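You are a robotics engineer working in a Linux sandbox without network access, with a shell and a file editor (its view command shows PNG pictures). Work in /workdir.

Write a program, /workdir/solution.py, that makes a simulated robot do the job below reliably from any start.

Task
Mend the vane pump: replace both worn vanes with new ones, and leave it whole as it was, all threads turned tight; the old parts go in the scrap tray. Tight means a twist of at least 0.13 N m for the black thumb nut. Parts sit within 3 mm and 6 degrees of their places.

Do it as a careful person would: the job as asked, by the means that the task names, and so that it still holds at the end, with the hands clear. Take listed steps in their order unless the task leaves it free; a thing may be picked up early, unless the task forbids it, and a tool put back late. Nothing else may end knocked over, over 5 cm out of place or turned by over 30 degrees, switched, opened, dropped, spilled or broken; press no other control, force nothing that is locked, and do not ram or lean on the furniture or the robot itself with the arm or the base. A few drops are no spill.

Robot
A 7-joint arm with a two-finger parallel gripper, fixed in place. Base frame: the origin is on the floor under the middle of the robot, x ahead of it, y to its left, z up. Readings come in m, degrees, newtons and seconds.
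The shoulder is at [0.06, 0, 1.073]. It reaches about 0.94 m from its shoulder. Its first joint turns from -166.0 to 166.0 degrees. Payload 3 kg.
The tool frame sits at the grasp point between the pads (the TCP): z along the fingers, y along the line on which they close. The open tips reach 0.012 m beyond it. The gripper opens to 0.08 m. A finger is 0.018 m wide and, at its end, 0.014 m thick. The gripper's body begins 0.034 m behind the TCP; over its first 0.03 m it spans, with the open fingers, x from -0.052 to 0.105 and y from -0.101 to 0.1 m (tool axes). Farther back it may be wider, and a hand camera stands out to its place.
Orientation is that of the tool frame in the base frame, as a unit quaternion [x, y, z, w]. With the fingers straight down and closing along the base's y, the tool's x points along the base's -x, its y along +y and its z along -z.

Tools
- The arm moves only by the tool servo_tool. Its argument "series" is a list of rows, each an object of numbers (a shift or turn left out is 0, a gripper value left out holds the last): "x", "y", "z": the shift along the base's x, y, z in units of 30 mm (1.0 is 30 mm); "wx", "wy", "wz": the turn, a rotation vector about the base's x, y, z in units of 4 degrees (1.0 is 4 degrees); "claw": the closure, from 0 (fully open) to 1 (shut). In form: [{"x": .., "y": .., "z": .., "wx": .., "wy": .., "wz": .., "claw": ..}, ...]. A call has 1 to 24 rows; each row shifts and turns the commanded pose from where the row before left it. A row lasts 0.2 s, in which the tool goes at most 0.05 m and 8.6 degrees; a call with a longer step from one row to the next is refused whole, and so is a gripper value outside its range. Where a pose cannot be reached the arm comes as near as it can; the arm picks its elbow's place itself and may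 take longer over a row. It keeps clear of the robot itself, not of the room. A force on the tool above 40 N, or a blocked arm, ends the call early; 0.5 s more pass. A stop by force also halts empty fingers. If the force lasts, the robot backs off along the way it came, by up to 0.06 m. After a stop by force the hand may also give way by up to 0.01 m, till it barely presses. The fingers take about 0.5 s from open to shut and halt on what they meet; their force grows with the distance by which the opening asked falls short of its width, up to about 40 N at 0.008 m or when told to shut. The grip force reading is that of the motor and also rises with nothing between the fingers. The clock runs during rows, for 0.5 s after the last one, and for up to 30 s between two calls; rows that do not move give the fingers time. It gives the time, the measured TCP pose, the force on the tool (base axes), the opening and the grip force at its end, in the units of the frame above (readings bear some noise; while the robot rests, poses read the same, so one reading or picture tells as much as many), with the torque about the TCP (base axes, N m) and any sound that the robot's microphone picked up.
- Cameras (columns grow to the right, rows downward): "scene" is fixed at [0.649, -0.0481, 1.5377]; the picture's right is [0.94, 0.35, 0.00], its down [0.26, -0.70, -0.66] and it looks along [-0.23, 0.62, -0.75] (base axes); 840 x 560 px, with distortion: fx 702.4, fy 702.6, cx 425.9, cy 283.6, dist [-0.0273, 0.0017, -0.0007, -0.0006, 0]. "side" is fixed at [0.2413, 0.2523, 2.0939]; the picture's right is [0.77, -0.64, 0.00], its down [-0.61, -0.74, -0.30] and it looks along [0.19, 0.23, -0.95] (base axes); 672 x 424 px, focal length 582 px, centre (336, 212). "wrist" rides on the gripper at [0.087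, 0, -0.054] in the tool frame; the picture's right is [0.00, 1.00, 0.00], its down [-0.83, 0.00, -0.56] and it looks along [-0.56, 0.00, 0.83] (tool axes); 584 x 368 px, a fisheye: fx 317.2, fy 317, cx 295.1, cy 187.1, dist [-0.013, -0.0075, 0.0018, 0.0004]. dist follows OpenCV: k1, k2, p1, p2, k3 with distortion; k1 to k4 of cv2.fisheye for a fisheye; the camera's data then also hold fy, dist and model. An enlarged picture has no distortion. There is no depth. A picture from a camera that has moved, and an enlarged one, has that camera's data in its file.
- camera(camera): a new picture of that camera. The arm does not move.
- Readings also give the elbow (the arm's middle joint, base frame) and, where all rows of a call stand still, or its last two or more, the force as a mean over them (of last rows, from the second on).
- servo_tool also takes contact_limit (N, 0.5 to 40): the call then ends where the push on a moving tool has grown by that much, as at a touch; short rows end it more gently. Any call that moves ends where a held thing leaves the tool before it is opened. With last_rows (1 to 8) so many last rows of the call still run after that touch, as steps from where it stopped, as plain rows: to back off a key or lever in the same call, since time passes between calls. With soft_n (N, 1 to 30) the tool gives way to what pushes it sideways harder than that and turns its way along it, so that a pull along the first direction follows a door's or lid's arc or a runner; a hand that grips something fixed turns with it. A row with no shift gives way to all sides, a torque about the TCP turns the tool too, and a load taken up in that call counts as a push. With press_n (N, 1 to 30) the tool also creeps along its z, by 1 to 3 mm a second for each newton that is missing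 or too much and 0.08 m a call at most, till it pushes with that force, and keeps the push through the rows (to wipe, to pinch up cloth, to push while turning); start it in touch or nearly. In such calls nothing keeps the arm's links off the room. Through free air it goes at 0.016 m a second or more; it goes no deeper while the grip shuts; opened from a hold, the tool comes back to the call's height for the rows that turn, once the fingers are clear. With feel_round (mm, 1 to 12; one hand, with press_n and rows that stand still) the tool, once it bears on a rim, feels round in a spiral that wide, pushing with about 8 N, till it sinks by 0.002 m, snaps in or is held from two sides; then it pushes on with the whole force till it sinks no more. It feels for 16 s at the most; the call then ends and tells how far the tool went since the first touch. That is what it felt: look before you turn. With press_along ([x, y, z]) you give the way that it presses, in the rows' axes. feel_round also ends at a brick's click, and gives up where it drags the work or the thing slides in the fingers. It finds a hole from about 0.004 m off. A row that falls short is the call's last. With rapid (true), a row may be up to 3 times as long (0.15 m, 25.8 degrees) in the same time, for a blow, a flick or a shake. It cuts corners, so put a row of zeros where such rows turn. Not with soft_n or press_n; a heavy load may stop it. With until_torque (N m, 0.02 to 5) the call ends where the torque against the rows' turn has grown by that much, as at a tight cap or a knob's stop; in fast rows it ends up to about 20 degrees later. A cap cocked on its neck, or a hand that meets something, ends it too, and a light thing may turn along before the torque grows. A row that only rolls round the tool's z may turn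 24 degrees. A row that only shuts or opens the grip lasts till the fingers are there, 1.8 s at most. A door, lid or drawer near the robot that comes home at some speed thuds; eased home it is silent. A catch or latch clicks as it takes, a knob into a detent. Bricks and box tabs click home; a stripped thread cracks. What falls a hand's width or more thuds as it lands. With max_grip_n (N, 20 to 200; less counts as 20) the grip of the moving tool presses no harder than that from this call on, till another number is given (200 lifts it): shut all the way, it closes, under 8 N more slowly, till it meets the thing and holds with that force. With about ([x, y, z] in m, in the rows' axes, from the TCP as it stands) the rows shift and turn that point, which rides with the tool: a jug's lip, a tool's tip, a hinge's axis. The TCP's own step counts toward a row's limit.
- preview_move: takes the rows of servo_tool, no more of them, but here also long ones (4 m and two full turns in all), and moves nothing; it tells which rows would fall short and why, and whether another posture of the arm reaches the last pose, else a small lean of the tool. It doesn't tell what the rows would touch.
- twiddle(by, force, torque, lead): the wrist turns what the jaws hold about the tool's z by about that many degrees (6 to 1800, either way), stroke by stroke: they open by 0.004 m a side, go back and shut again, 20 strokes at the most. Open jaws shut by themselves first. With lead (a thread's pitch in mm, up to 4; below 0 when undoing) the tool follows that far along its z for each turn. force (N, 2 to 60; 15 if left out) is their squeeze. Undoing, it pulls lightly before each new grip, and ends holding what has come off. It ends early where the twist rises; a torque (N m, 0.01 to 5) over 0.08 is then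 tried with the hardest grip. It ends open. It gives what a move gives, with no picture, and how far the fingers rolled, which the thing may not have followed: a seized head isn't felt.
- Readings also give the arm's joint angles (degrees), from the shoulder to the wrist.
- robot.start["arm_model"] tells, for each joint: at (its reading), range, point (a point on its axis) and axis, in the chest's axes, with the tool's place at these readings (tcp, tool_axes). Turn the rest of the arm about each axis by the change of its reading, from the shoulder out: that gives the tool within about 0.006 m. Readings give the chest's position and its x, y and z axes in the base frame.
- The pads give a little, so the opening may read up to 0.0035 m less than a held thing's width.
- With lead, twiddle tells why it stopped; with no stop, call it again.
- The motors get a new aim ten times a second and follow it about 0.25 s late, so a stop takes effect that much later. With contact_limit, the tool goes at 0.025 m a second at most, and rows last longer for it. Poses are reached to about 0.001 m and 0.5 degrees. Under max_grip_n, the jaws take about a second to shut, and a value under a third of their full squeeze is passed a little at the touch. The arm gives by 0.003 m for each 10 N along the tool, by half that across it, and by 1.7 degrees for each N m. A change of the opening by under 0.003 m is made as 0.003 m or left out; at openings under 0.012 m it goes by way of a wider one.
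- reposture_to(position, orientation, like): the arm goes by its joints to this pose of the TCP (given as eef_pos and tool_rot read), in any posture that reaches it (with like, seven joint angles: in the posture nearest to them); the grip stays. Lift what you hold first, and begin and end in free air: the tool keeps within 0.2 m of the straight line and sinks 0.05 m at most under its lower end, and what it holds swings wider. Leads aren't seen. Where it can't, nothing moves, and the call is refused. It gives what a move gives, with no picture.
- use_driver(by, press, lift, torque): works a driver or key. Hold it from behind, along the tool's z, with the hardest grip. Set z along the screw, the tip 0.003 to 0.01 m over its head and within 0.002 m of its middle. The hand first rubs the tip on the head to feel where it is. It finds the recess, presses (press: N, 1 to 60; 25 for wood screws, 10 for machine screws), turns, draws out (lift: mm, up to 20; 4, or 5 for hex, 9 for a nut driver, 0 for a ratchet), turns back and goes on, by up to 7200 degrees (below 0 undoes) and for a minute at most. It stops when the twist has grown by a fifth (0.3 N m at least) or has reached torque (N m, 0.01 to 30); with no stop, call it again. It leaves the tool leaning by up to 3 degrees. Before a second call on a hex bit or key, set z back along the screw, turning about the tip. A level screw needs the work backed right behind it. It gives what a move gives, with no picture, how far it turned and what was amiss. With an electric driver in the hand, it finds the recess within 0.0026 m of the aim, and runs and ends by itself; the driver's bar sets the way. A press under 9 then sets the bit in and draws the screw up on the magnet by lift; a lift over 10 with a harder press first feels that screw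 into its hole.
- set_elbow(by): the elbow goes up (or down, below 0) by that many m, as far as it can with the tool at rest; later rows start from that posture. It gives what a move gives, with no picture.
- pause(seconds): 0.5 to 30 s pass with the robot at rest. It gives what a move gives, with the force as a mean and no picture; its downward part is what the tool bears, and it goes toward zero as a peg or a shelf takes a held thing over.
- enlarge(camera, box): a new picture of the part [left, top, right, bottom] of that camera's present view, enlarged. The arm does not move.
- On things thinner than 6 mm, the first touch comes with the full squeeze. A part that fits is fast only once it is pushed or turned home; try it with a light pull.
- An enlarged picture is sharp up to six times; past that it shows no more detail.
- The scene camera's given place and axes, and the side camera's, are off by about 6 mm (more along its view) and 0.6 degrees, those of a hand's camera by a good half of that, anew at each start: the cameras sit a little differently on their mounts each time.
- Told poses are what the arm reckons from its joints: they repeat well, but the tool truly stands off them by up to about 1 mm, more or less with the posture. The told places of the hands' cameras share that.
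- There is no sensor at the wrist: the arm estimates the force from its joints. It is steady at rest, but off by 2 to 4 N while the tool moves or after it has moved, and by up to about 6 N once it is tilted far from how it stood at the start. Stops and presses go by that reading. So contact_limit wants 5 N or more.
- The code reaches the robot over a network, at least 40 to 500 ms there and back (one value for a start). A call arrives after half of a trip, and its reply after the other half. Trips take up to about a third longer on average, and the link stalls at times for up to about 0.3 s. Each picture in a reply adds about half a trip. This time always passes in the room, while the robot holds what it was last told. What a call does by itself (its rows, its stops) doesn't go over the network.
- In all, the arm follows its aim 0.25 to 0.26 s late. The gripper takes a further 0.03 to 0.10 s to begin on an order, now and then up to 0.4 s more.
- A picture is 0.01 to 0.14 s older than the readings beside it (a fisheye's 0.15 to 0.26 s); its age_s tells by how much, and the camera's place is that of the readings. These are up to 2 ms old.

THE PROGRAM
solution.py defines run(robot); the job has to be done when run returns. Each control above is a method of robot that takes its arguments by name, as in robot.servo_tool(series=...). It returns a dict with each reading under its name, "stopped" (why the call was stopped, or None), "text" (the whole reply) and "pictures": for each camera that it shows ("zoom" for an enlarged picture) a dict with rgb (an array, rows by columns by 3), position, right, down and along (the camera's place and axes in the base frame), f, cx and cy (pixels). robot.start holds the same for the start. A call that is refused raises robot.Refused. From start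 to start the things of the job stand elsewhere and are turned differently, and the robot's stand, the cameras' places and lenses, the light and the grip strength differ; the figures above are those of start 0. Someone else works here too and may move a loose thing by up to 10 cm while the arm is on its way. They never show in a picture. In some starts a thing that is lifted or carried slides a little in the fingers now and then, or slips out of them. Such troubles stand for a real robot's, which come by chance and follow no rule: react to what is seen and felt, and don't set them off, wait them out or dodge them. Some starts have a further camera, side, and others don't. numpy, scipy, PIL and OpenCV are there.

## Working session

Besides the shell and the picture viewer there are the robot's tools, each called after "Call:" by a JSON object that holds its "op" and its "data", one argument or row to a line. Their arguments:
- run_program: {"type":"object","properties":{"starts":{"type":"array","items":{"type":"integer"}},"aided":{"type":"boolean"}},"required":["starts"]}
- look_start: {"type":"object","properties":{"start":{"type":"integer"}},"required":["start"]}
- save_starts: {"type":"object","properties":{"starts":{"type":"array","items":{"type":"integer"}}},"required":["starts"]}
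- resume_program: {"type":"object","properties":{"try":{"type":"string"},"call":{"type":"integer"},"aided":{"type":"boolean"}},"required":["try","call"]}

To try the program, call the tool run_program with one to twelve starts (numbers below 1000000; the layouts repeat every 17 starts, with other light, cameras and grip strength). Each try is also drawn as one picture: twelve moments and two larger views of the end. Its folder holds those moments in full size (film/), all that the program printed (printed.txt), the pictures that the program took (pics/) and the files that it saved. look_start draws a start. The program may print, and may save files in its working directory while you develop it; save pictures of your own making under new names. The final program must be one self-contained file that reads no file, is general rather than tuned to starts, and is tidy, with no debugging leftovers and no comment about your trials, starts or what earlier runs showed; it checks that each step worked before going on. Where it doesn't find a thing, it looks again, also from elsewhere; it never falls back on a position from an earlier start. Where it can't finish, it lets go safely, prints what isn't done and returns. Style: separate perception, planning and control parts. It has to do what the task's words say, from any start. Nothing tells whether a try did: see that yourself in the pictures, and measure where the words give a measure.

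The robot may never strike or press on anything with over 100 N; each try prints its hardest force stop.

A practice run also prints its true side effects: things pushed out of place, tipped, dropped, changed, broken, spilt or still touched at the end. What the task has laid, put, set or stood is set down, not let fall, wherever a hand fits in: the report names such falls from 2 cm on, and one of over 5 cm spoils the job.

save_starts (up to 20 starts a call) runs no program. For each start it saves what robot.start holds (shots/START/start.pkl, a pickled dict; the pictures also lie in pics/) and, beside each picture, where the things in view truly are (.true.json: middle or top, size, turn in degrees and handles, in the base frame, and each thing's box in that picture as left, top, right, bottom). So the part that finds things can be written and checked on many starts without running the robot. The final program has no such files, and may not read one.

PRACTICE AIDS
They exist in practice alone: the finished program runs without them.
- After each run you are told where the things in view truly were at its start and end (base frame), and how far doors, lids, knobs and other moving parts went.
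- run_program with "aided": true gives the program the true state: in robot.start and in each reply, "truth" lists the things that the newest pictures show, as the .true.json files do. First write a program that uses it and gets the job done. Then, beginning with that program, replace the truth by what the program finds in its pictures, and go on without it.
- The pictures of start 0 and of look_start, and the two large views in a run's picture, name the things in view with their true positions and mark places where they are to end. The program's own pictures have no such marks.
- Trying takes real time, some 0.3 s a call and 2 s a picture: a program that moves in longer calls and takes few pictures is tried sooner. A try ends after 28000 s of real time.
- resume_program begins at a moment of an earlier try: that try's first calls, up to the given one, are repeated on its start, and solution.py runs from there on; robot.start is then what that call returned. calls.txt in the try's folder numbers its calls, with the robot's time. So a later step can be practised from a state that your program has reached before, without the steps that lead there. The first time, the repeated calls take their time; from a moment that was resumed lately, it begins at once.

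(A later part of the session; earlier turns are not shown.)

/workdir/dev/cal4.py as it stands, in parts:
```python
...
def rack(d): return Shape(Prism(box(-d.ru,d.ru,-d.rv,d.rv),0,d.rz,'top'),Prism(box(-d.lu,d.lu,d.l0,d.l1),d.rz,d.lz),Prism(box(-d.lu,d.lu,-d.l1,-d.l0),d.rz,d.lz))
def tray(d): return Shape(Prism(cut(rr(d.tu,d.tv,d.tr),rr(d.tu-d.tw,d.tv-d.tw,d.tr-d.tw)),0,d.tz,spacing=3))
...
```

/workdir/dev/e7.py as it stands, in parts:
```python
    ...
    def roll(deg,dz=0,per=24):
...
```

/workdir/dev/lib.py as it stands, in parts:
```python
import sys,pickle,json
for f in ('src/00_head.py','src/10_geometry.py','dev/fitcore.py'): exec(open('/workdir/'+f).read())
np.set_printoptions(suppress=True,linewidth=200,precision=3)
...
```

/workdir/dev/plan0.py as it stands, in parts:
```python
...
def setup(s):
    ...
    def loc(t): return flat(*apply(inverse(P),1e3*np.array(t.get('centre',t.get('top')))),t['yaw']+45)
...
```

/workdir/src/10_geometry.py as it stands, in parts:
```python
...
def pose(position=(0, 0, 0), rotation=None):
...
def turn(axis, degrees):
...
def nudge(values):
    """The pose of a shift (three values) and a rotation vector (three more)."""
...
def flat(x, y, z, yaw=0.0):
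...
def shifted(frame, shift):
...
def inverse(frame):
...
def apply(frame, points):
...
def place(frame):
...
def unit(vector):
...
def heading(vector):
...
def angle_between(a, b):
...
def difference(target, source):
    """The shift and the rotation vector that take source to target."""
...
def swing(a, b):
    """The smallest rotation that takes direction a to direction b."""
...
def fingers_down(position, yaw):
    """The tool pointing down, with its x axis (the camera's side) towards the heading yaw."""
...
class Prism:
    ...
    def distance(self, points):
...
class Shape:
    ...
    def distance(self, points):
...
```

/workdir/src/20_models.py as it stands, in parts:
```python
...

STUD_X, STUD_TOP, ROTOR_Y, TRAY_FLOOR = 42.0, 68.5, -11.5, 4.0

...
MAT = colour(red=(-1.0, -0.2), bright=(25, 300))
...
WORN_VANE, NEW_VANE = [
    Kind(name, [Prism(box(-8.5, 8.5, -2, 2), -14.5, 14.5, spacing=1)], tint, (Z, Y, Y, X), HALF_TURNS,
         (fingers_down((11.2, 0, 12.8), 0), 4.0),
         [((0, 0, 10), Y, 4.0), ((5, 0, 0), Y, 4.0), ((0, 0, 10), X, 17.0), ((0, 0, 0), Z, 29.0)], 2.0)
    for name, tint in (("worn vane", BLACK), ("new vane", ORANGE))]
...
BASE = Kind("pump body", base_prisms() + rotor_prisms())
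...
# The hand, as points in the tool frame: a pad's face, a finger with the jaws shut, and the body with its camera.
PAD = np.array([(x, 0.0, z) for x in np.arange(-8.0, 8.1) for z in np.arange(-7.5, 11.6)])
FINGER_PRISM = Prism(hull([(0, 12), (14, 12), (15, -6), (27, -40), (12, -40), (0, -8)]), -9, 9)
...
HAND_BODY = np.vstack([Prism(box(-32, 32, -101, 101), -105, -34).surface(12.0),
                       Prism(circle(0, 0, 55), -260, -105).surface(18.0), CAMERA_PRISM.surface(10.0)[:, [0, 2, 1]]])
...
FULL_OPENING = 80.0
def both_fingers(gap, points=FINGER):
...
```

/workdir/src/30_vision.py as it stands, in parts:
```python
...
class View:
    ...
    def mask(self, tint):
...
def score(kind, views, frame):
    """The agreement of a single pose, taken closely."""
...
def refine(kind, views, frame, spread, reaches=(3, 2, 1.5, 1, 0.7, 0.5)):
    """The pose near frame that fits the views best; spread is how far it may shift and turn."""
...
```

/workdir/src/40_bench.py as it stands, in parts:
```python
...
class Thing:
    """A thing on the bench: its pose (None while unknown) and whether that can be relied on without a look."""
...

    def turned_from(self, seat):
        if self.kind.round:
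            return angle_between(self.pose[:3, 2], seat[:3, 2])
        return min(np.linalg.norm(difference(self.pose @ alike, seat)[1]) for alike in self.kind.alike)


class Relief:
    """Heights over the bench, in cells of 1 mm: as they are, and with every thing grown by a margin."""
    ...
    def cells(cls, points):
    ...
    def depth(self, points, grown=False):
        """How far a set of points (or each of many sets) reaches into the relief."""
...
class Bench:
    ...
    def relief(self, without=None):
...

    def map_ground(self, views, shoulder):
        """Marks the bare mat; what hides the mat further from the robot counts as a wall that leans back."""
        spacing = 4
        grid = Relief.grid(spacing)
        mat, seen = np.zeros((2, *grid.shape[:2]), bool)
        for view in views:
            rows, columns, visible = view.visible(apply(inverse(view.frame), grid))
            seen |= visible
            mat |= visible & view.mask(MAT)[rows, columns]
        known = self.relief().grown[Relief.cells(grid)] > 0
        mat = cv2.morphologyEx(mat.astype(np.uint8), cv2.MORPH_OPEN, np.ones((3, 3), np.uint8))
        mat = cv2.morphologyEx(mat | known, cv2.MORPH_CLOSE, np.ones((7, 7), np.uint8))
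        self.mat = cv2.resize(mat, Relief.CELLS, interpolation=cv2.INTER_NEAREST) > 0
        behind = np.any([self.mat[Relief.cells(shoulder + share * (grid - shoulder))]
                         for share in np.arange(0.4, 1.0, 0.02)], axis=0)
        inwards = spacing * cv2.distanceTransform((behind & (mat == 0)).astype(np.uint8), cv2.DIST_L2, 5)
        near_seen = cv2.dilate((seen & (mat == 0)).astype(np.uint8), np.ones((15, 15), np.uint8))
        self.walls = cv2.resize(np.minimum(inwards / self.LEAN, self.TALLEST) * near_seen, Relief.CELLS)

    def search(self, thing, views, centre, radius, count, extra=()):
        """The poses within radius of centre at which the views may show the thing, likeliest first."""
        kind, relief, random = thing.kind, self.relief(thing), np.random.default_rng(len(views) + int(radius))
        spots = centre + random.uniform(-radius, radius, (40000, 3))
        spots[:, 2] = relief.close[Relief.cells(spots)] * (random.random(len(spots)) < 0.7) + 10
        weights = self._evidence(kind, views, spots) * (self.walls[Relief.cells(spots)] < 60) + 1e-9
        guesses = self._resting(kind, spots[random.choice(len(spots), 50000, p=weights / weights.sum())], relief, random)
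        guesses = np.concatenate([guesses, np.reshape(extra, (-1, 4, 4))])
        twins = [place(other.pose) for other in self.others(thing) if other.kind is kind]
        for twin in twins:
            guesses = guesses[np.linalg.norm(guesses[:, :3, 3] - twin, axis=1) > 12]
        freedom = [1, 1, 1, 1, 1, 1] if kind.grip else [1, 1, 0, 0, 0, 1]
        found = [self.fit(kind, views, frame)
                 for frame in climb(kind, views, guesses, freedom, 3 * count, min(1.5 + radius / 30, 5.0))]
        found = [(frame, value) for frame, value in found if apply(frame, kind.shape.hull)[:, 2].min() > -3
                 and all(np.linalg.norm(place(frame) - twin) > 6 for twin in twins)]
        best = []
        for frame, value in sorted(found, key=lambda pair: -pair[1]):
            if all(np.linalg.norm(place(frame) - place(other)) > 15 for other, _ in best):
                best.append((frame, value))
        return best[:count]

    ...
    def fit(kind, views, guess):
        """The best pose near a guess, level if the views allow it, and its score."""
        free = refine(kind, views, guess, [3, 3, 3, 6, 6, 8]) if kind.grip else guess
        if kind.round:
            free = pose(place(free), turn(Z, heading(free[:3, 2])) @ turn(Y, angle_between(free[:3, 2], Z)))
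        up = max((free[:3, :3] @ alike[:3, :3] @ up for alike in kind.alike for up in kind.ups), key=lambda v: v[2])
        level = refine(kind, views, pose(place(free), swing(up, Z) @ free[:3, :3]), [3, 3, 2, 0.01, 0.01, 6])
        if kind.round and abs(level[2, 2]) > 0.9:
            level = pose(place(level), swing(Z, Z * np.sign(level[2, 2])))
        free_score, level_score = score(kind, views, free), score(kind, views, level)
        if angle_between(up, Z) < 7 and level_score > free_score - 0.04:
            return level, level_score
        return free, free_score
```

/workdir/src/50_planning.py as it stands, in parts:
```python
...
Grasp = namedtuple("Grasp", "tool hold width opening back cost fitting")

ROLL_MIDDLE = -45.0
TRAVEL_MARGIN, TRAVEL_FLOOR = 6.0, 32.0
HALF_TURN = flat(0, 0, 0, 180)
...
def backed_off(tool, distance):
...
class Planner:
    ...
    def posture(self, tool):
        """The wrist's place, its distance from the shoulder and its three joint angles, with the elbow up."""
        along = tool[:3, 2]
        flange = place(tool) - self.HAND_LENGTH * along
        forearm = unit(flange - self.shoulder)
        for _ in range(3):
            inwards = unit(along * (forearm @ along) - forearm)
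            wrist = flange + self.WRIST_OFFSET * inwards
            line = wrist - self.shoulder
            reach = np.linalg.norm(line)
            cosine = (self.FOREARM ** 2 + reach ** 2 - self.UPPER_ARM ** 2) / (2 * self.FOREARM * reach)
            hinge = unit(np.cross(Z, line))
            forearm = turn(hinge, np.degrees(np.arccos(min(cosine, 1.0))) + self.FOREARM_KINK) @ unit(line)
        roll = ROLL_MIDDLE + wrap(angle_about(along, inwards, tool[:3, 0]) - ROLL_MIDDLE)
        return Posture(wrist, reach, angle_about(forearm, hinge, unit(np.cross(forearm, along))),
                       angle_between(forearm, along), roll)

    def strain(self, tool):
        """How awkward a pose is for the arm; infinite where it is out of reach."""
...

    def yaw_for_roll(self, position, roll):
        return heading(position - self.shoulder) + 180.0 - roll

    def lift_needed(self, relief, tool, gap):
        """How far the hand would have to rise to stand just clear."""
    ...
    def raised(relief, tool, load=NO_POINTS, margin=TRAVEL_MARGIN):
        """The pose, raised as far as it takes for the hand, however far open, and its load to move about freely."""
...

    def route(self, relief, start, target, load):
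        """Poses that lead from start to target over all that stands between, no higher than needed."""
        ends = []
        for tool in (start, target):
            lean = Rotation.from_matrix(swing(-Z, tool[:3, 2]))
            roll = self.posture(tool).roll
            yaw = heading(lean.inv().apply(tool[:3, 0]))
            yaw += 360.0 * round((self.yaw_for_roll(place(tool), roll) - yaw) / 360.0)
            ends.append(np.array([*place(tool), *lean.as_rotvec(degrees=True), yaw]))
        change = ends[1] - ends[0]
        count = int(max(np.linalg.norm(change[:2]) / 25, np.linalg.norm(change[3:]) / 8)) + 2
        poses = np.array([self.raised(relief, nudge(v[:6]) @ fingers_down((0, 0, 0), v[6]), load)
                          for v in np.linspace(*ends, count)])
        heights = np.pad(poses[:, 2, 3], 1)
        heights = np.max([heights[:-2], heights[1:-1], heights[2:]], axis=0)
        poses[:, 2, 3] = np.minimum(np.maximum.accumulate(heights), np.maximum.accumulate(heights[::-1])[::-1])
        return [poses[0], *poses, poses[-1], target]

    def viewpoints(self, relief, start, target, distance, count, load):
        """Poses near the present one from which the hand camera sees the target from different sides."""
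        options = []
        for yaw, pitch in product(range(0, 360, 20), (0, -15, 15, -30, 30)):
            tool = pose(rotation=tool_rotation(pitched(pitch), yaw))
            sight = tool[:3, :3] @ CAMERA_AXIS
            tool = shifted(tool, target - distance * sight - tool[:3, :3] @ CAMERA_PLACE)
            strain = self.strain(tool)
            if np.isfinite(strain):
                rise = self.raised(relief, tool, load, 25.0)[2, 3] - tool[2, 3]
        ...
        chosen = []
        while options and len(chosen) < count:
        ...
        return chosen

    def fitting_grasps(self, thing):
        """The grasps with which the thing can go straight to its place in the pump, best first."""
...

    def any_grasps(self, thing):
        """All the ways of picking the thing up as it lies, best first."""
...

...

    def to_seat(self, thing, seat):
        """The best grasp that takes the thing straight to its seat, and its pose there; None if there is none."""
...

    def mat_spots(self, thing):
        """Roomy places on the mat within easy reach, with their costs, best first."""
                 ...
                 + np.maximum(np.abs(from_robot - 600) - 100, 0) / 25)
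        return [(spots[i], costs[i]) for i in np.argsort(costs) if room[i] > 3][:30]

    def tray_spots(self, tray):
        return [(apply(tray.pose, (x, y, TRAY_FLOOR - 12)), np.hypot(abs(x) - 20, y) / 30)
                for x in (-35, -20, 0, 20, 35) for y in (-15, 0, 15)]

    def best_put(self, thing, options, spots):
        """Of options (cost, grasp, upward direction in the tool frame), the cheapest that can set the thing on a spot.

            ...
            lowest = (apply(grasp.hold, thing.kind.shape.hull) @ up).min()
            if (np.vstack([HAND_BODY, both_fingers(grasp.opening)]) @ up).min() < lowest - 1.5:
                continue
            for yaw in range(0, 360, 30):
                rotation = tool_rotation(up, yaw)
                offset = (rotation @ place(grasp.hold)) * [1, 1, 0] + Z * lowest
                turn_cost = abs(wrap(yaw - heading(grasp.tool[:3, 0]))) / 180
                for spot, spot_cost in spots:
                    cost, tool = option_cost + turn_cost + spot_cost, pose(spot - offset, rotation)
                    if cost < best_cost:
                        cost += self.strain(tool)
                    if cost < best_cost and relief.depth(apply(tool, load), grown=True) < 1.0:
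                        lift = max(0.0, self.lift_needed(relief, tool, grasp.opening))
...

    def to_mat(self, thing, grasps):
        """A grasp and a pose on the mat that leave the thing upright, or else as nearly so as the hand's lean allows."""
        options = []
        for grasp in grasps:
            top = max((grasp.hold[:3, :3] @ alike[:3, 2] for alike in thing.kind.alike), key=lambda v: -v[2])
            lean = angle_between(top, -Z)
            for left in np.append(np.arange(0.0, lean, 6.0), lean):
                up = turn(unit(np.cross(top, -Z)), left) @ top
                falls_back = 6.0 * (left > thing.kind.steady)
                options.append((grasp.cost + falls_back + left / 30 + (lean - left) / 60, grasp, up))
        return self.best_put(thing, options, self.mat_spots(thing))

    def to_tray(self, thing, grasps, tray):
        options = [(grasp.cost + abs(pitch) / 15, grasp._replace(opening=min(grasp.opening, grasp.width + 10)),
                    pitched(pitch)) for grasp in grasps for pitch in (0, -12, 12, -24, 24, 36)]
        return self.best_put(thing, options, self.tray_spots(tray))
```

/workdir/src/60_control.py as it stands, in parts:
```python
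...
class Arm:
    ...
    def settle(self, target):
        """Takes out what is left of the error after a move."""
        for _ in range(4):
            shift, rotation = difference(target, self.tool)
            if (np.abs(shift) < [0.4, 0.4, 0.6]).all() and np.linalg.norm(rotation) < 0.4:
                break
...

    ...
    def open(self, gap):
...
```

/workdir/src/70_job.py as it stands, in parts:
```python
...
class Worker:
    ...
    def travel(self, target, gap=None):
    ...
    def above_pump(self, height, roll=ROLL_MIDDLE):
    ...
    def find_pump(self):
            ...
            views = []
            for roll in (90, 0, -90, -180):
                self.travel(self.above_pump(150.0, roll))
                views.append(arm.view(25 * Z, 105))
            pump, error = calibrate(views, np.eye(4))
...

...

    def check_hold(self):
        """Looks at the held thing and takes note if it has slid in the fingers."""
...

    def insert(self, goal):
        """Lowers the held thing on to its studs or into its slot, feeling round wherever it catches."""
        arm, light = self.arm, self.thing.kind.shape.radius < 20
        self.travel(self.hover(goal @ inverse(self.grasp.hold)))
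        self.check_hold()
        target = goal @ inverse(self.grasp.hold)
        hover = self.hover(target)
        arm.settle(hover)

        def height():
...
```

```bash
cd /workdir && python - <<'EOF'
import re
def sub(f,a,b,n=1):
    s=open(f).read(); assert s.count(a)>=1,(f,a); assert n!=1 or s.count(a)==1,(f,a,s.count(a)); open(f,'w').write(s.replace(a,b))
B='src/40_bench.py'
s=open(B).read()
a=s.index('    def map_ground'); b=s.index('    def search')
s=s[:a]+'''    def map_ground(self, views, shoulder):
        """Marks the bare mat; what hides the mat further from the robot counts as a wall that leans back."""
        spacing = 4
        grid = Relief.grid(spacing)
        mat, seen = np.zeros((2, *grid.shape[:2]), bool)
        for view in views:
            rows, columns, visible = view.visible(apply(inverse(view.frame), grid))
            seen |= visible
            mat |= visible & view.mask(MAT)[rows, columns]
        self.walls[:] = 0
        known = self.relief().grown[Relief.cells(grid)] > 0
        mat = cv2.morphologyEx(mat.astype(np.uint8), cv2.MORPH_OPEN, np.ones((3, 3), np.uint8))
        mat = cv2.morphologyEx(mat | known, cv2.MORPH_CLOSE, np.ones((7, 7), np.uint8))
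        self.mat = cv2.resize(mat, Relief.CELLS, interpolation=cv2.INTER_NEAREST) > 0
        inwards = unit((shoulder - grid) * [1, 1, 0])
        on_the_way = np.array([self.mat[Relief.cells(grid + step * inwards)] for step in range(0, 400, spacing)])
        heights = np.minimum(spacing * on_the_way.argmax(axis=0) / self.LEAN, self.TALLEST)
        near_seen = cv2.dilate((seen & (mat == 0)).astype(np.uint8), np.ones((15, 15), np.uint8))
        self.walls = cv2.resize((heights * near_seen).astype(np.float32), Relief.CELLS)

'''+s[b:]
s=s.replace('''        level = refine(kind, views, pose(place(free), swing(up, Z) @ free[:3, :3]), [3, 3, 2, 0.01, 0.01, 6])
        if kind.round and abs(level[2, 2]) > 0.9:
            level = pose(place(level), swing(Z, Z * np.sign(level[2, 2])))
        free_score, level_score = score(kind, views, free), score(kind, views, level)
        if angle_between(up, Z) < 7 and level_score > free_score - 0.04:
            return level, level_score
''','''        level = refine(kind, views, pose(place(free), swing(up, Z) @ free[:3, :3]), [3, 3, 2, 0.01, 0.01, 6])
        if kind.round and abs(level[2, 2]) > 0.9:
            level = pose(place(level), swing(Z, Z * np.sign(level[2, 2])))
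        free_score, level_score = score(kind, views, free), score(kind, views, level)
        if angle_between(up, Z) < 7 and level_score > free_score - 0.04:
            lowest = apply(level, kind.shape.hull)[:, 2].min()
            if -3.5 < lowest < 2.5:
                level = refine(kind, views, shifted(level, -lowest * Z), [2, 2, 0.01, 0.01, 0.01, 0.01], (1.5, 1, 0.7))
            return level, level_score
''')
open(B,'w').write(s)

P='src/50_planning.py'
sub(P,'''        return [(spots[i], costs[i]) for i in np.argsort(costs) if room[i] > 3][:30]
''','''        return [(spots[i], costs[i]) for i in np.argsort(costs) if room[i] > 3][:30]

    @staticmethod
    def disc_spots(thing):
        """Raised places for a new vane, at which the hand can lean further than on the mat."""
        places = [(0, 34), (0, -43), (25, 32), (-25, 32), (25, -38), (-25, -38)] if thing.kind is NEW_VANE else []
        return [(np.array([x, y, DISC_TOP]), 2.5) for x, y in places]
''')
sub(P,'self.best_put(thing, options, self.mat_spots(thing))','self.best_put(thing, options, self.mat_spots(thing) + self.disc_spots(thing))')
sub(P,'''            if (np.vstack([HAND_BODY, both_fingers(grasp.opening)]) @ up).min() < lowest - 1.5:
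                continue
''','''            sunk = lowest - (np.vstack([HAND_BODY, both_fingers(grasp.opening)]) @ up).min()
            possible = [(spot, cost) for spot, cost in spots if sunk < spot[2] + 1.5]
''')
sub(P,'''            for yaw in range(0, 360, 30):
                rotation''','''            for yaw in range(0, 360, 30) if possible else ():
                rotation''')
sub(P,'for spot, spot_cost in spots:\n                    cost,','for spot, spot_cost in possible:\n                    cost,')
M='src/20_models.py'
sub(M,'STUD_X, STUD_TOP, ROTOR_Y, TRAY_FLOOR = 42.0, 68.5, -11.5, 4.0','STUD_X, STUD_TOP, ROTOR_Y, DISC_TOP, TRAY_FLOOR = 42.0, 68.5, -11.5, 16.0, 4.0')
sub(M,'((0, 0, 0), Z, 29.0)], 2.0)','((0, 0, 0), Z, 29.0)], 3.0)')
C='src/60_control.py'
sub(C,'''        for _ in range(4):
            shift, rotation = difference(target, self.tool)
            if (np.abs(shift) < [0.4, 0.4, 0.6]).all() and np.linalg.norm(rotation) < 0.4:''','''        for _ in range(3):
            shift, rotation = difference(target, self.tool)
            if np.abs(shift).max() < 0.8 and np.linalg.norm(rotation) < 0.6:''')
J='src/70_job.py'
s=open(J).read()
a=s.index('    def check_hold'); b=s.index('    def insert')
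s=s[:a]+s[b:]
s=s.replace('''        self.travel(self.hover(goal @ inverse(self.grasp.hold)))
        self.check_hold()
        target = goal @ inverse(self.grasp.hold)
        hover = self.hover(target)
''','''        target = goal @ inverse(self.grasp.hold)
        hover = self.hover(target)
        self.travel(hover)
''')
s=s.replace('''            for roll in (90, 0, -90, -180):
                self.travel(self.above_pump(150.0, roll))
''','''            for roll, aside in ((90, 40), (0, -40), (-90, 40), (-180, -40)):
                self.travel(shifted(self.above_pump(150.0, roll), aside * X))
''')
open(J,'w').write(s)
s=open('dev/trace2.py').read()
s=re.sub(r"_wrap\(Worker, 'check_hold'.*\n","",s); open('dev/trace2.py','w').write(s)
EOF
cat > dev/plan2.py <<'EOF'
exec(open('/workdir/dev/plan0.py').read().split("if __name__")[0])
def P(T): return f"{np.round(place(T)).astype(int).tolist()} h={heading(T[:3,0]):.0f} lean={angle_between(T[:3,2],-Z):.0f}"
rng=np.random.default_rng(int(sys.argv[1]))
for k in range(int(sys.argv[2])):
    s=rng.integers(17); j,tj,loc=setup(s); b=j.bench
    b.things=[Thing(BASE,np.eye(4)),*j.nuts,*j.parts,j.tray,j.rack,*j.new]
    j.tray.pose=shifted(loc([t for t in tj if 'tray' in t['name']][0]),8*Z); j.rack.pose=flat(300,70,7); j.new[1].pose=flat(326,70,18.5)
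    b.mat[175:500,60:1060]=True; b.walls[500:,370:800]=np.minimum(np.arange(300)/.45,280)[:,None]
    pl=j.planner
    for th in [*j.nuts,*j.parts[::-1]]:
        g,T=pl.to_mat(th,pl.fitting_grasps(th)); th.pose=T@g.hold
    th=j.new[0]; rel=b.relief(th)
    while True:
        up=[Y,Y,Y,X][rng.integers(4)]; T=flat(rng.uniform(0,320),rng.uniform(-80,80),2 if up is Y else 8.5,rng.uniform(0,360))@pose(rotation=swing(up,Z))
        if rel.depth(apply(T,th.kind.shape.skin))<.1: break
    th.pose=T; print('start',s,'flat' if up is Y else 'edge',place(T).round(),round(heading(T[:3,2])))
    for r in range(4):
        if pl.to_seat(th,j.vane_seats[0]): print('   OK'); break
        t=time.time(); G=pl.any_grasps(th); plan=pl.to_mat(th,G)
        if not plan: print('   NO PLAN',len(G)); break
        g,T=plan; th.pose=T@g.hold
        print(f'   {P(g.tool)} w={g.width} o={g.opening} back={g.back} c={g.cost:.1f} -> {P(T)} left {min(angle_between(th.pose[:3,2],Z),angle_between(th.pose[:3,2],-Z)):.0f}  cpu {time.time()-t:.1f}', 'best lean w17', max([round(angle_between(x.tool[:3,2],-Z)) for x in G if x.width==17],default=None))
        up=max((th.pose[:3,:3]@v*sg for v in (X,Y,Z) for sg in (1,-1)),key=lambda v:v[2])
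        if abs(th.pose[2,2])<.99 and abs(th.pose[2,1])>.1: up=th.pose[:3,1]*np.sign(th.pose[2,1])
        th.pose=pose(place(th.pose),swing(up,Z)@th.pose[:3,:3]); th.pose[2,3]+=b.relief(th).depth(apply(th.pose,th.kind.shape.hull))
EOF
python dev/plan2.py 0 14
```

```text
start 14 flat [292.  17.   2.] 173
   [281, 18, 15] h=173 lean=15 w=17.0 o=27.0 back=0.0 c=3.6 -> [38, -38, 41] h=180 lean=75 left 0  cpu 0.4 best lean w17 15
   OK
start 13 edge [276.   7.   8.] -72
   [280, -4, 20] h=-72 lean=30 w=4.0 o=24.0 back=0.0 c=2.1 -> [227, -168, 26] h=180 lean=60 left 0  cpu 0.5 best lean w17 None
   OK
start 2 flat [207.  18.   2.] 48
   NO PLAN 0
start 7 edge [314.  30.   8.] 54
   [307, 21, 15] h=-126 lean=20 w=4.0 o=24.0 back=0.0 c=2.0 -> [-32, -38, 42] h=-0 lean=70 left 0  cpu 0.4 best lean w17 None
   OK
start 14 flat [124. -58.   2.] 170
   [135, -60, 14] h=-10 lean=10 w=17.0 o=37.0 back=0.0 c=2.4 -> [-285, 37, 29] h=30 lean=50 left 30  cpu 0.8 best lean w17 15
   [-289, 35, 13] h=30 lean=5 w=17.0 o=37.0 back=0.0 c=1.8 -> [-283, 40, 24] h=-0 lean=25 left 60  cpu 1.1 best lean w17 15
   [-270, 40, 13] h=-0 lean=5 w=17.0 o=37.0 back=0.0 c=1.8 -> [-283, 38, 28] h=30 lean=49 left 36  cpu 0.7 best lean w17 15
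   [-271, 45, 13] h=30 lean=0 w=17.0 o=37.0 back=0.0 c=1.7 -> [-281, 39, 27] h=30 lean=48 left 42  cpu 0.5 best lean w17 15
start 14 flat [99. -2.  2.] -130
   NO PLAN 0
start 1 edge [114.  11.   8.] -64
   [119, 2, 15] h=-64 lean=20 w=4.0 o=24.0 back=0.0 c=2.4 -> [32, -38, 42] h=180 lean=70 left 0  cpu 0.4 best lean w17 None
   OK
start 12 flat [108. -17.   2.] -130
   [115, -9, 14] h=50 lean=10 w=17.0 o=37.0 back=0.0 c=2.1 -> [-106, -153, 28] h=30 lean=38 left 42  cpu 0.5 best lean w17 15
   [-95, -147, 14] h=30 lean=10 w=17.0 o=37.0 back=0.0 c=2.3 -> [-106, -153, 28] h=30 lean=38 left 42  cpu 0.7 best lean w17 15
   [-95, -147, 14] h=30 lean=10 w=17.0 o=37.0 back=0.0 c=2.3 -> [-106, -153, 28] h=30 lean=38 left 42  cpu 0.8 best lean w17 15
   [-95, -147, 14] h=30 lean=10 w=17.0 o=37.0 back=0.0 c=2.3 -> [-106, -153, 28] h=30 lean=38 left 42  cpu 0.7 best lean w17 15
start 4 flat [199. -67.   2.] -150
   [200, -67, 14] h=-60 lean=10 w=29.0 o=39.0 back=0.0 c=2.3 -> [87, -151, 15] h=-60 lean=0 left 90  cpu 0.6 best lean w17 None
   [97, -147, 13] h=30 lean=5 w=17.0 o=37.0 back=0.0 c=1.9 -> [98, -152, 28] h=0 lean=61 left 24  cpu 0.6 best lean w17 15
   [115, -152, 14] h=-0 lean=10 w=17.0 o=37.0 back=0.0 c=2.2 -> [96, -152, 28] h=0 lean=62 left 18  cpu 0.5 best lean w17 15
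   [115, -152, 14] h=-0 lean=10 w=17.0 o=37.0 back=0.0 c=2.2 -> [96, -152, 28] h=0 lean=62 left 18  cpu 0.5 best lean w17 15
start 6 flat [141.  73.   2.] 90
   [141, 62, 13] h=-90 lean=5 w=17.0 o=37.0 back=0.0 c=1.8 -> [-150, -84, 28] h=-120 lean=55 left 30  cpu 0.6 best lean w17 15
   [-147, -79, 13] h=60 lean=5 w=17.0 o=37.0 back=0.0 c=1.9 -> [-184, 40, 27] h=30 lean=37 left 48  cpu 0.7 best lean w17 15
   [-193, 35, 13] h=-150 lean=5 w=17.0 o=37.0 back=0.0 c=2.1 -> [-150, -84, 28] h=-120 lean=55 left 30  cpu 0.6 best lean w17 15
   [-147, -79, 13] h=60 lean=5 w=17.0 o=37.0 back=0.0 c=1.9 -> [-184, 40, 27] h=30 lean=37 left 48  cpu 0.7 best lean w17 15
start 0 flat [198.  79.   2.] -108
   NO PLAN 0
start 0 flat [133.  38.   2.] 166
   NO PLAN 0
start 13 edge [310. -78.   8.] 131
   [317, -87, 19] h=-49 lean=35 w=4.0 o=24.0 back=0.0 c=2.0 -> [-274, -168, 26] h=-0 lean=55 left 0  cpu 0.5 best lean w17 None
   OK
start 1 flat [142.  69.   2.] -75
   [144, 59, 13] h=-75 lean=5 w=17.0 o=37.0 back=0.0 c=1.8 -> [232, -162, 28] h=-90 lean=61 left 24  cpu 0.5 best lean w17 15
   [232, -158, 13] h=-90 lean=5 w=17.0 o=37.0 back=0.0 c=1.9 -> [232, -120, 27] h=-30 lean=37 left 48  cpu 0.6 best lean w17 15
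   [241, -125, 13] h=-30 lean=5 w=17.0 o=37.0 back=0.0 c=2.0 -> [-222, -136, 28] h=-0 lean=61 left 24  cpu 0.6 best lean w17 15
   [-206, -136, 13] h=0 lean=5 w=17.0 o=37.0 back=0.0 c=2.1 -> [-222, -136, 28] h=-0 lean=61 left 24  cpu 0.5 best lean w17 15
```

```bash
cd /workdir && cat > dev/ed.py <<'EOF'
import re
def sub(f,a,b,n=1):
    f={'G':'src/10_geometry.py','M':'src/20_models.py','V':'src/30_vision.py','B':'src/40_bench.py','P':'src/50_planning.py','C':'src/60_control.py','J':'src/70_job.py','T':'dev/trace2.py'}.get(f,f)
    s=open(f).read(); assert s.count(a)==n,(f,a,s.count(a)); open(f,'w').write(s.replace(a,b))
def between(f,a,b,new):
    f={'G':'src/10_geometry.py','M':'src/20_models.py','V':'src/30_vision.py','B':'src/40_bench.py','P':'src/50_planning.py','C':'src/60_control.py','J':'src/70_job.py','T':'dev/trace2.py'}.get(f,f)
    s=open(f).read(); assert s.count(a)==1,(f,a,s.count(a)); i=s.index(a); k=s.index(b,i+1) if b else len(s); open(f,'w').write(s[:i]+new+s[k:])
EOF
python - <<'EOF'
exec(open('dev/ed.py').read())
sub('M','np.arange(-8.0, 8.1) for z in np.arange(-7.5, 11.6)','np.arange(-8.5, 8.6) for z in np.arange(-7.5, 11.6)')
between('P','    def route(','    def viewpoints','''    def route(self, relief, start, target, load):
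        """Poses that lead from start to target over all that stands between, no higher than needed."""
        ends = []
        for tool in (start, target):
            lean = Rotation.from_matrix(swing(-Z, tool[:3, 2]))
            yaw = heading(lean.inv().apply(tool[:3, 0]))
            yaw += 360.0 * round((self.yaw_for_roll(place(tool), self.posture(tool).roll) - yaw) / 360.0)
            ends.append(np.array([*place(tool), *lean.as_rotvec(degrees=True), yaw]))
        middle = np.mean(ends, axis=0)
        if self.strain(self._waypoint(middle)) > 0.5:
            middle[3:6] = 0.0
        values = np.vstack([np.linspace(a, b, 2 + int(max(np.linalg.norm((b - a)[:2]) / 25, np.linalg.norm((b - a)[3:]) / 8)))
                            for a, b in ((ends[0], middle), (middle, ends[1]))])
        poses = np.array([self.raised(relief, self._waypoint(v), load) for v in np.delete(values, len(values) // 2, 0)])
        heights = np.pad(poses[:, 2, 3], 1)
        heights = np.max([heights[:-2], heights[1:-1], heights[2:]], axis=0)
        poses[:, 2, 3] = np.minimum(np.maximum.accumulate(heights), np.maximum.accumulate(heights[::-1])[::-1])
        return [poses[0], *poses, poses[-1], target]

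    @staticmethod
    def _waypoint(values):
        """The pose of a position, a lean (as a rotation vector) and a yaw."""
        return nudge(values[:6]) @ fingers_down((0, 0, 0), values[6])

''')
between('P','    def any_grasps','    def to_seat','''    def any_grasps(self, thing, skew=0.0):
        """All the ways of picking the thing up as it lies, best first; closing jaws turn it by the skew."""
        frames = {}
        for (point, axis, width), alike, degrees in product(thing.kind.pinches, thing.kind.alike, range(0, 360, 4)):
            for closing in (axis, -axis):
                along = turn(axis, degrees) @ np.roll(axis, 1)
                frame = alike @ pose(point - 3.0 * along, np.column_stack([np.cross(closing, along), closing, along]))
                frames[tuple(np.round(frame, 2).ravel() + 0.0)] = frame, width
        grasps = self._grasps(thing, frames.values(), False, skew) + ([] if skew else self.fitting_grasps(thing))
        return sorted(grasps, key=lambda grasp: grasp.cost)

    def _grasps(self, thing, frames, fitting, skew=0.0):
        around, with_thing = self.bench.relief(thing), self.bench.relief()
        shape, grasps = thing.kind.shape, []
        for frame, width in frames:
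            square = thing.pose @ frame
            tool = pose(place(square), turn(Z, skew) @ square[:3, :3])
            cost = self.effort(tool) + (not fitting)
            for slack in (10.0, 5.0, 2.5) if np.isfinite(cost) else ():
                opening = min(width + 2 * slack + abs(skew) / 4, FULL_OPENING)
                lift = max(0.0, self.lift_needed(around, tool, opening))
                if lift > (2.5 if fitting else 14.0):
                    continue
                clear, hold = shifted(tool, Z * lift), inverse(shifted(square, Z * lift)) @ thing.pose
                area = min(np.sum(shape.distance(apply(inverse(hold), PAD + Y * side * (width / 2 - 0.7))) < 0)
                           for side in (-1, 1))
                hand = apply(inverse(thing.pose) @ clear, np.vstack([both_fingers(opening), HAND_BODY]))
                hand = hand[np.linalg.norm(hand, axis=1) < shape.radius + 2]
                if area < 6 or (shape.distance(hand) < 1.0).any():
                    continue
                back = next((distance for distance in (0.0, 10.0, 20.0, 35.0)
                             if self.lift_needed(with_thing, backed_off(clear, distance), opening) < 0.1), None)
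                if back is not None:
                    lever = np.hypot(hold[0, 3], hold[1, 3]) * shape.radius / 1000
                    cost += 2.5 / slack + 12.0 / area + lever
                    grasps.append(Grasp(clear, hold, width, opening, back, cost, fitting))
                    break
        return sorted(grasps, key=lambda grasp: grasp.cost)

''')
sub('P','''    def yaw_for_roll''','''    def effort(self, tool):
        """The same for a pose near the bench, where a leaning hand counts against it."""
        lean = angle_between(tool[:3, 2], -Z)
        return self.strain(tool) + lean / 100 + (lean / 60) ** 4 if lean < MOST_LEAN else np.inf

    def yaw_for_roll''')
sub('P','ROLL_MIDDLE = -45.0\n','ROLL_MIDDLE, MOST_LEAN = -45.0, 63.0\n')
sub('P','cost += self.strain(tool)\n','cost += self.effort(tool)\n')
between('P','    def to_mat','    def to_tray','''    def to_mat(self, thing, grasps):
        """A grasp and a pose on the mat that leave the thing upright; failing that, a step towards it."""
        options = []
        for grasp in grasps:
            top = max((grasp.hold[:3, :3] @ alike[:3, 2] for alike in thing.kind.alike), key=lambda v: -v[2])
            now = grasp.tool[2, :3]
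            lean, tilt = angle_between(top, -Z), angle_between(top, now)
            for left in np.arange(0.0, lean + 0.01, 3.0):
                up = turn(unit(np.cross(top, -Z)), left) @ top
                if left <= thing.kind.steady or left < tilt - 70 > 40:
                    options.append((grasp.cost + left / 15, grasp, up))
            options.append((grasp.cost + 12.0, grasp, now if thing.is_level() else -Z))
        spots = [(spot, cost) for spot, cost in self.mat_spots(thing) + self.disc_spots(thing)]
        return self.best_put(thing, options, spots)

''')
sub('B','''    def turned_from(''','''    def is_level(self):
        return np.abs(self.pose[2, :3]).max() > 0.99

    def turned_from(''')
EOF
python dev/plan2.py 0 14
```

```text
start 14 flat [292.  17.   2.] 173
   [304, 16, 16] h=-7 lean=32 w=17.0 o=22.0 back=0.0 c=3.4 -> [-39, -38, 42] h=-0 lean=58 left 0  cpu 1.0 best lean w17 44
   OK
start 13 edge [276.   7.   8.] -72
   [280, -4, 20] h=-72 lean=30 w=4.0 o=24.0 back=0.0 c=2.0 -> [227, -168, 27] h=180 lean=57 left 3  cpu 1.1 best lean w17 None
   OK
start 2 flat [207.  18.   2.] 48
   NO PLAN 0
start 7 edge [314.  30.   8.] 54
   [307, 21, 15] h=-126 lean=26 w=4.0 o=24.0 back=0.0 c=2.4 -> [-82, -168, 27] h=180 lean=61 left 3  cpu 0.7 best lean w17 None
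   OK
start 14 flat [124. -58.   2.] 170
   [135, -60, 15] h=-10 lean=24 w=17.0 o=37.0 back=0.0 c=2.6 -> [339, -114, 26] h=-150 lean=63 left 3  cpu 0.5 best lean w17 32
   OK
start 14 flat [99. -2.  2.] -130
   [106, 6, 15] h=-130 lean=20 w=17.0 o=27.0 back=0.0 c=2.7 -> [-274, 50, 15] h=-120 lean=20 left 90  cpu 0.4 best lean w17 28
   [-280, 40, 13] h=-30 lean=2 w=29.0 o=49.0 back=0.0 c=1.5 -> [-280, 40, 13] h=-30 lean=2 left 90  cpu 0.4 best lean w17 32
   [-280, 40, 13] h=-30 lean=2 w=29.0 o=49.0 back=0.0 c=1.5 -> [-280, 40, 13] h=-30 lean=2 left 90  cpu 0.5 best lean w17 32
   [-280, 40, 13] h=-30 lean=2 w=29.0 o=49.0 back=0.0 c=1.5 -> [-280, 40, 13] h=-30 lean=2 left 90  cpu 0.4 best lean w17 32
start 1 edge [114.  11.   8.] -64
   [119, 1, 20] h=-64 lean=26 w=4.0 o=24.0 back=0.0 c=2.6 -> [-227, -136, 27] h=0 lean=61 left 3  cpu 0.6 best lean w17 None
   OK
start 12 flat [108. -17.   2.] -130
   [115, -9, 14] h=-130 lean=8 w=17.0 o=37.0 back=0.0 c=1.9 -> [-99, -143, 14] h=-120 lean=8 left 90  cpu 0.4 best lean w17 32
   [-98, -142, 15] h=60 lean=24 w=17.0 o=37.0 back=0.0 c=2.6 -> [-109, -162, 26] h=-150 lean=63 left 3  cpu 0.6 best lean w17 44
   OK
start 4 flat [199. -67.   2.] -150
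   [200, -67, 14] h=-60 lean=10 w=29.0 o=39.0 back=0.0 c=2.2 -> [89, -152, 14] h=-0 lean=10 left 90  cpu 0.4 best lean w17 None
   [88, -142, 13] h=-90 lean=4 w=17.0 o=37.0 back=0.0 c=1.8 -> [88, -142, 13] h=-90 lean=4 left 90  cpu 0.5 best lean w17 44
   [88, -142, 13] h=-90 lean=4 w=17.0 o=37.0 back=0.0 c=1.8 -> [88, -142, 13] h=-90 lean=4 left 90  cpu 0.5 best lean w17 44
   [88, -142, 13] h=-90 lean=4 w=17.0 o=37.0 back=0.0 c=1.8 -> [88, -142, 13] h=-90 lean=4 left 90  cpu 0.5 best lean w17 44
start 6 flat [141.  73.   2.] 90
   [141, 63, 13] h=-90 lean=0 w=17.0 o=37.0 back=0.0 c=1.7 -> [-184, 30, 13] h=-90 lean=0 left 90  cpu 0.4 best lean w17 20
   [-184, 30, 13] h=-90 lean=0 w=17.0 o=37.0 back=0.0 c=1.7 -> [-184, 30, 13] h=-90 lean=0 left 90  cpu 0.4 best lean w17 24
   [-184, 50, 13] h=-90 lean=0 w=17.0 o=37.0 back=0.0 c=1.7 -> [-184, 50, 13] h=-90 lean=0 left 90  cpu 0.4 best lean w17 24
   [-184, 50, 13] h=-90 lean=0 w=17.0 o=37.0 back=0.0 c=1.7 -> [-184, 50, 13] h=-90 lean=0 left 90  cpu 0.4 best lean w17 24
start 0 flat [198.  79.   2.] -108
   [195, 69, 15] h=-108 lean=24 w=17.0 o=37.0 back=0.0 c=3.3 -> [-77, -162, 26] h=-150 lean=63 left 3  cpu 0.4 best lean w17 24
   OK
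start 0 flat [133.  38.   2.] 166
   NO PLAN 0
start 13 edge [310. -78.   8.] 131
   [302, -68, 24] h=-49 lean=46 w=4.0 o=24.0 back=0.0 c=2.6 -> [212, -175, 28] h=-30 lean=41 left 3  cpu 2.1 best lean w17 None
   OK
start 1 flat [142.  69.   2.] -75
   [144, 59, 13] h=-75 lean=4 w=17.0 o=37.0 back=0.0 c=1.8 -> [-296, -34, 13] h=-90 lean=4 left 90  cpu 0.4 best lean w17 24
   [-296, -35, 16] h=-90 lean=28 w=17.0 o=37.0 back=0.0 c=3.5 -> [232, -155, 27] h=-90 lean=59 left 3  cpu 0.9 best lean w17 32
   OK
```

```bash
cd /workdir && sed -n '/def mat_spots/,$p' src/50_planning.py && grep -n "check_hold\|is_seated" src/*.py dev/trace2.py
```

```text
    def mat_spots(self, thing):
        """Roomy places on the mat within easy reach, with their costs, best first."""
        free = self.bench.mat & (self.bench.relief(thing).close == 0)
        spots = Relief.grid(16).reshape(-1, 3)
        room = cv2.distanceTransform(free.astype(np.uint8), cv2.DIST_L2, 5)[Relief.cells(spots)]
        room = room - max(thing.kind.shape.radius, thing.kind.grip[1] / 2 + 25)
        from_pump, from_robot = [np.linalg.norm((spots - point)[:, :2], axis=1) for point in (0.0, self.shoulder)]
        costs = (from_pump / 150 + np.maximum(175 - from_pump, 0) / 10 + np.maximum(25 - room, 0) / 10
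                 + np.maximum(np.abs(from_robot - 600) - 100, 0) / 25)
        return [(spots[i], costs[i]) for i in np.argsort(costs) if room[i] > 3][:30]

    @staticmethod
    def disc_spots(thing):
        """Raised places for a new vane, at which the hand can lean further than on the mat."""
        places = [(0, 34), (0, -43), (25, 32), (-25, 32), (25, -38), (-25, -38)] if thing.kind is NEW_VANE else []
        return [(np.array([x, y, DISC_TOP]), 2.5) for x, y in places]

    def tray_spots(self, tray):
        return [(apply(tray.pose, (x, y, TRAY_FLOOR - 12)), np.hypot(abs(x) - 20, y) / 30)
                for x in (-35, -20, 0, 20, 35) for y in (-15, 0, 15)]

    def best_put(self, thing, options, spots):
        """Of options (cost, grasp, upward direction in the tool frame), the cheapest that can set the thing on a spot.

        Gives the grasp and the tool's pose there, or None.
        """
        relief, best, best_cost = self.bench.relief(thing), None, np.inf
        for option_cost, grasp, up in sorted(options, key=lambda option: option[0]):
            if option_cost + min((cost for _, cost in spots), default=np.inf) >= best_cost:
                break
            load = apply(grasp.hold, thing.kind.shape.skin[::7])
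            lowest = (apply(grasp.hold, thing.kind.shape.hull) @ up).min()
            sunk = lowest - (np.vstack([HAND_BODY, both_fingers(grasp.opening)]) @ up).min()
            possible = [(spot, cost) for spot, cost in spots if sunk < spot[2] + 1.5]
            for yaw in range(0, 360, 30) if possible else ():
                rotation = tool_rotation(up, yaw)
                offset = (rotation @ place(grasp.hold)) * [1, 1, 0] + Z * lowest
                turn_cost = abs(wrap(yaw - heading(grasp.tool[:3, 0]))) / 180
                for spot, spot_cost in possible:
                    cost, tool = option_cost + turn_cost + spot_cost, pose(spot - offset, rotation)
                    if cost < best_cost:
                        cost += self.effort(tool)
                    if cost < best_cost and relief.depth(apply(tool, load), grown=True) < 1.0:
                        lift = max(0.0, self.lift_needed(relief, tool, grasp.opening))
                        if lift < 2.5 and cost + lift / 2 < best_cost:
                            best, best_cost = (grasp, tool), cost + lift / 2
        return best

    def to_mat(self, thing, grasps):
        """A grasp and a pose on the mat that leave the thing upright; failing that, a step towards it."""
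        options = []
        for grasp in grasps:
            top = max((grasp.hold[:3, :3] @ alike[:3, 2] for alike in thing.kind.alike), key=lambda v: -v[2])
            now = grasp.tool[2, :3]
            lean, tilt = angle_between(top, -Z), angle_between(top, now)
            for left in np.arange(0.0, lean + 0.01, 3.0):
                up = turn(unit(np.cross(top, -Z)), left) @ top
                if left <= thing.kind.steady or left < tilt - 70 > 40:
                    options.append((grasp.cost + left / 15, grasp, up))
            options.append((grasp.cost + 12.0, grasp, now if thing.is_level() else -Z))
        spots = [(spot, cost) for spot, cost in self.mat_spots(thing) + self.disc_spots(thing)]
        return self.best_put(thing, options, spots)

    def to_tray(self, thing, grasps, tray):
        options = [(grasp.cost + abs(pitch) / 15, grasp._replace(opening=min(grasp.opening, grasp.width + 10)),
                    pitched(pitch)) for grasp in grasps for pitch in (0, -12, 12, -24, 24, 36)]
        return self.best_put(thing, options, self.tray_spots(tray))
src/70_job.py:375:        plan = self.planner.to_mat(thing, self.planner.fitting_grasps(thing)) if self.is_seated(thing) else None
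src/70_job.py:384:    def is_seated(thing):
```

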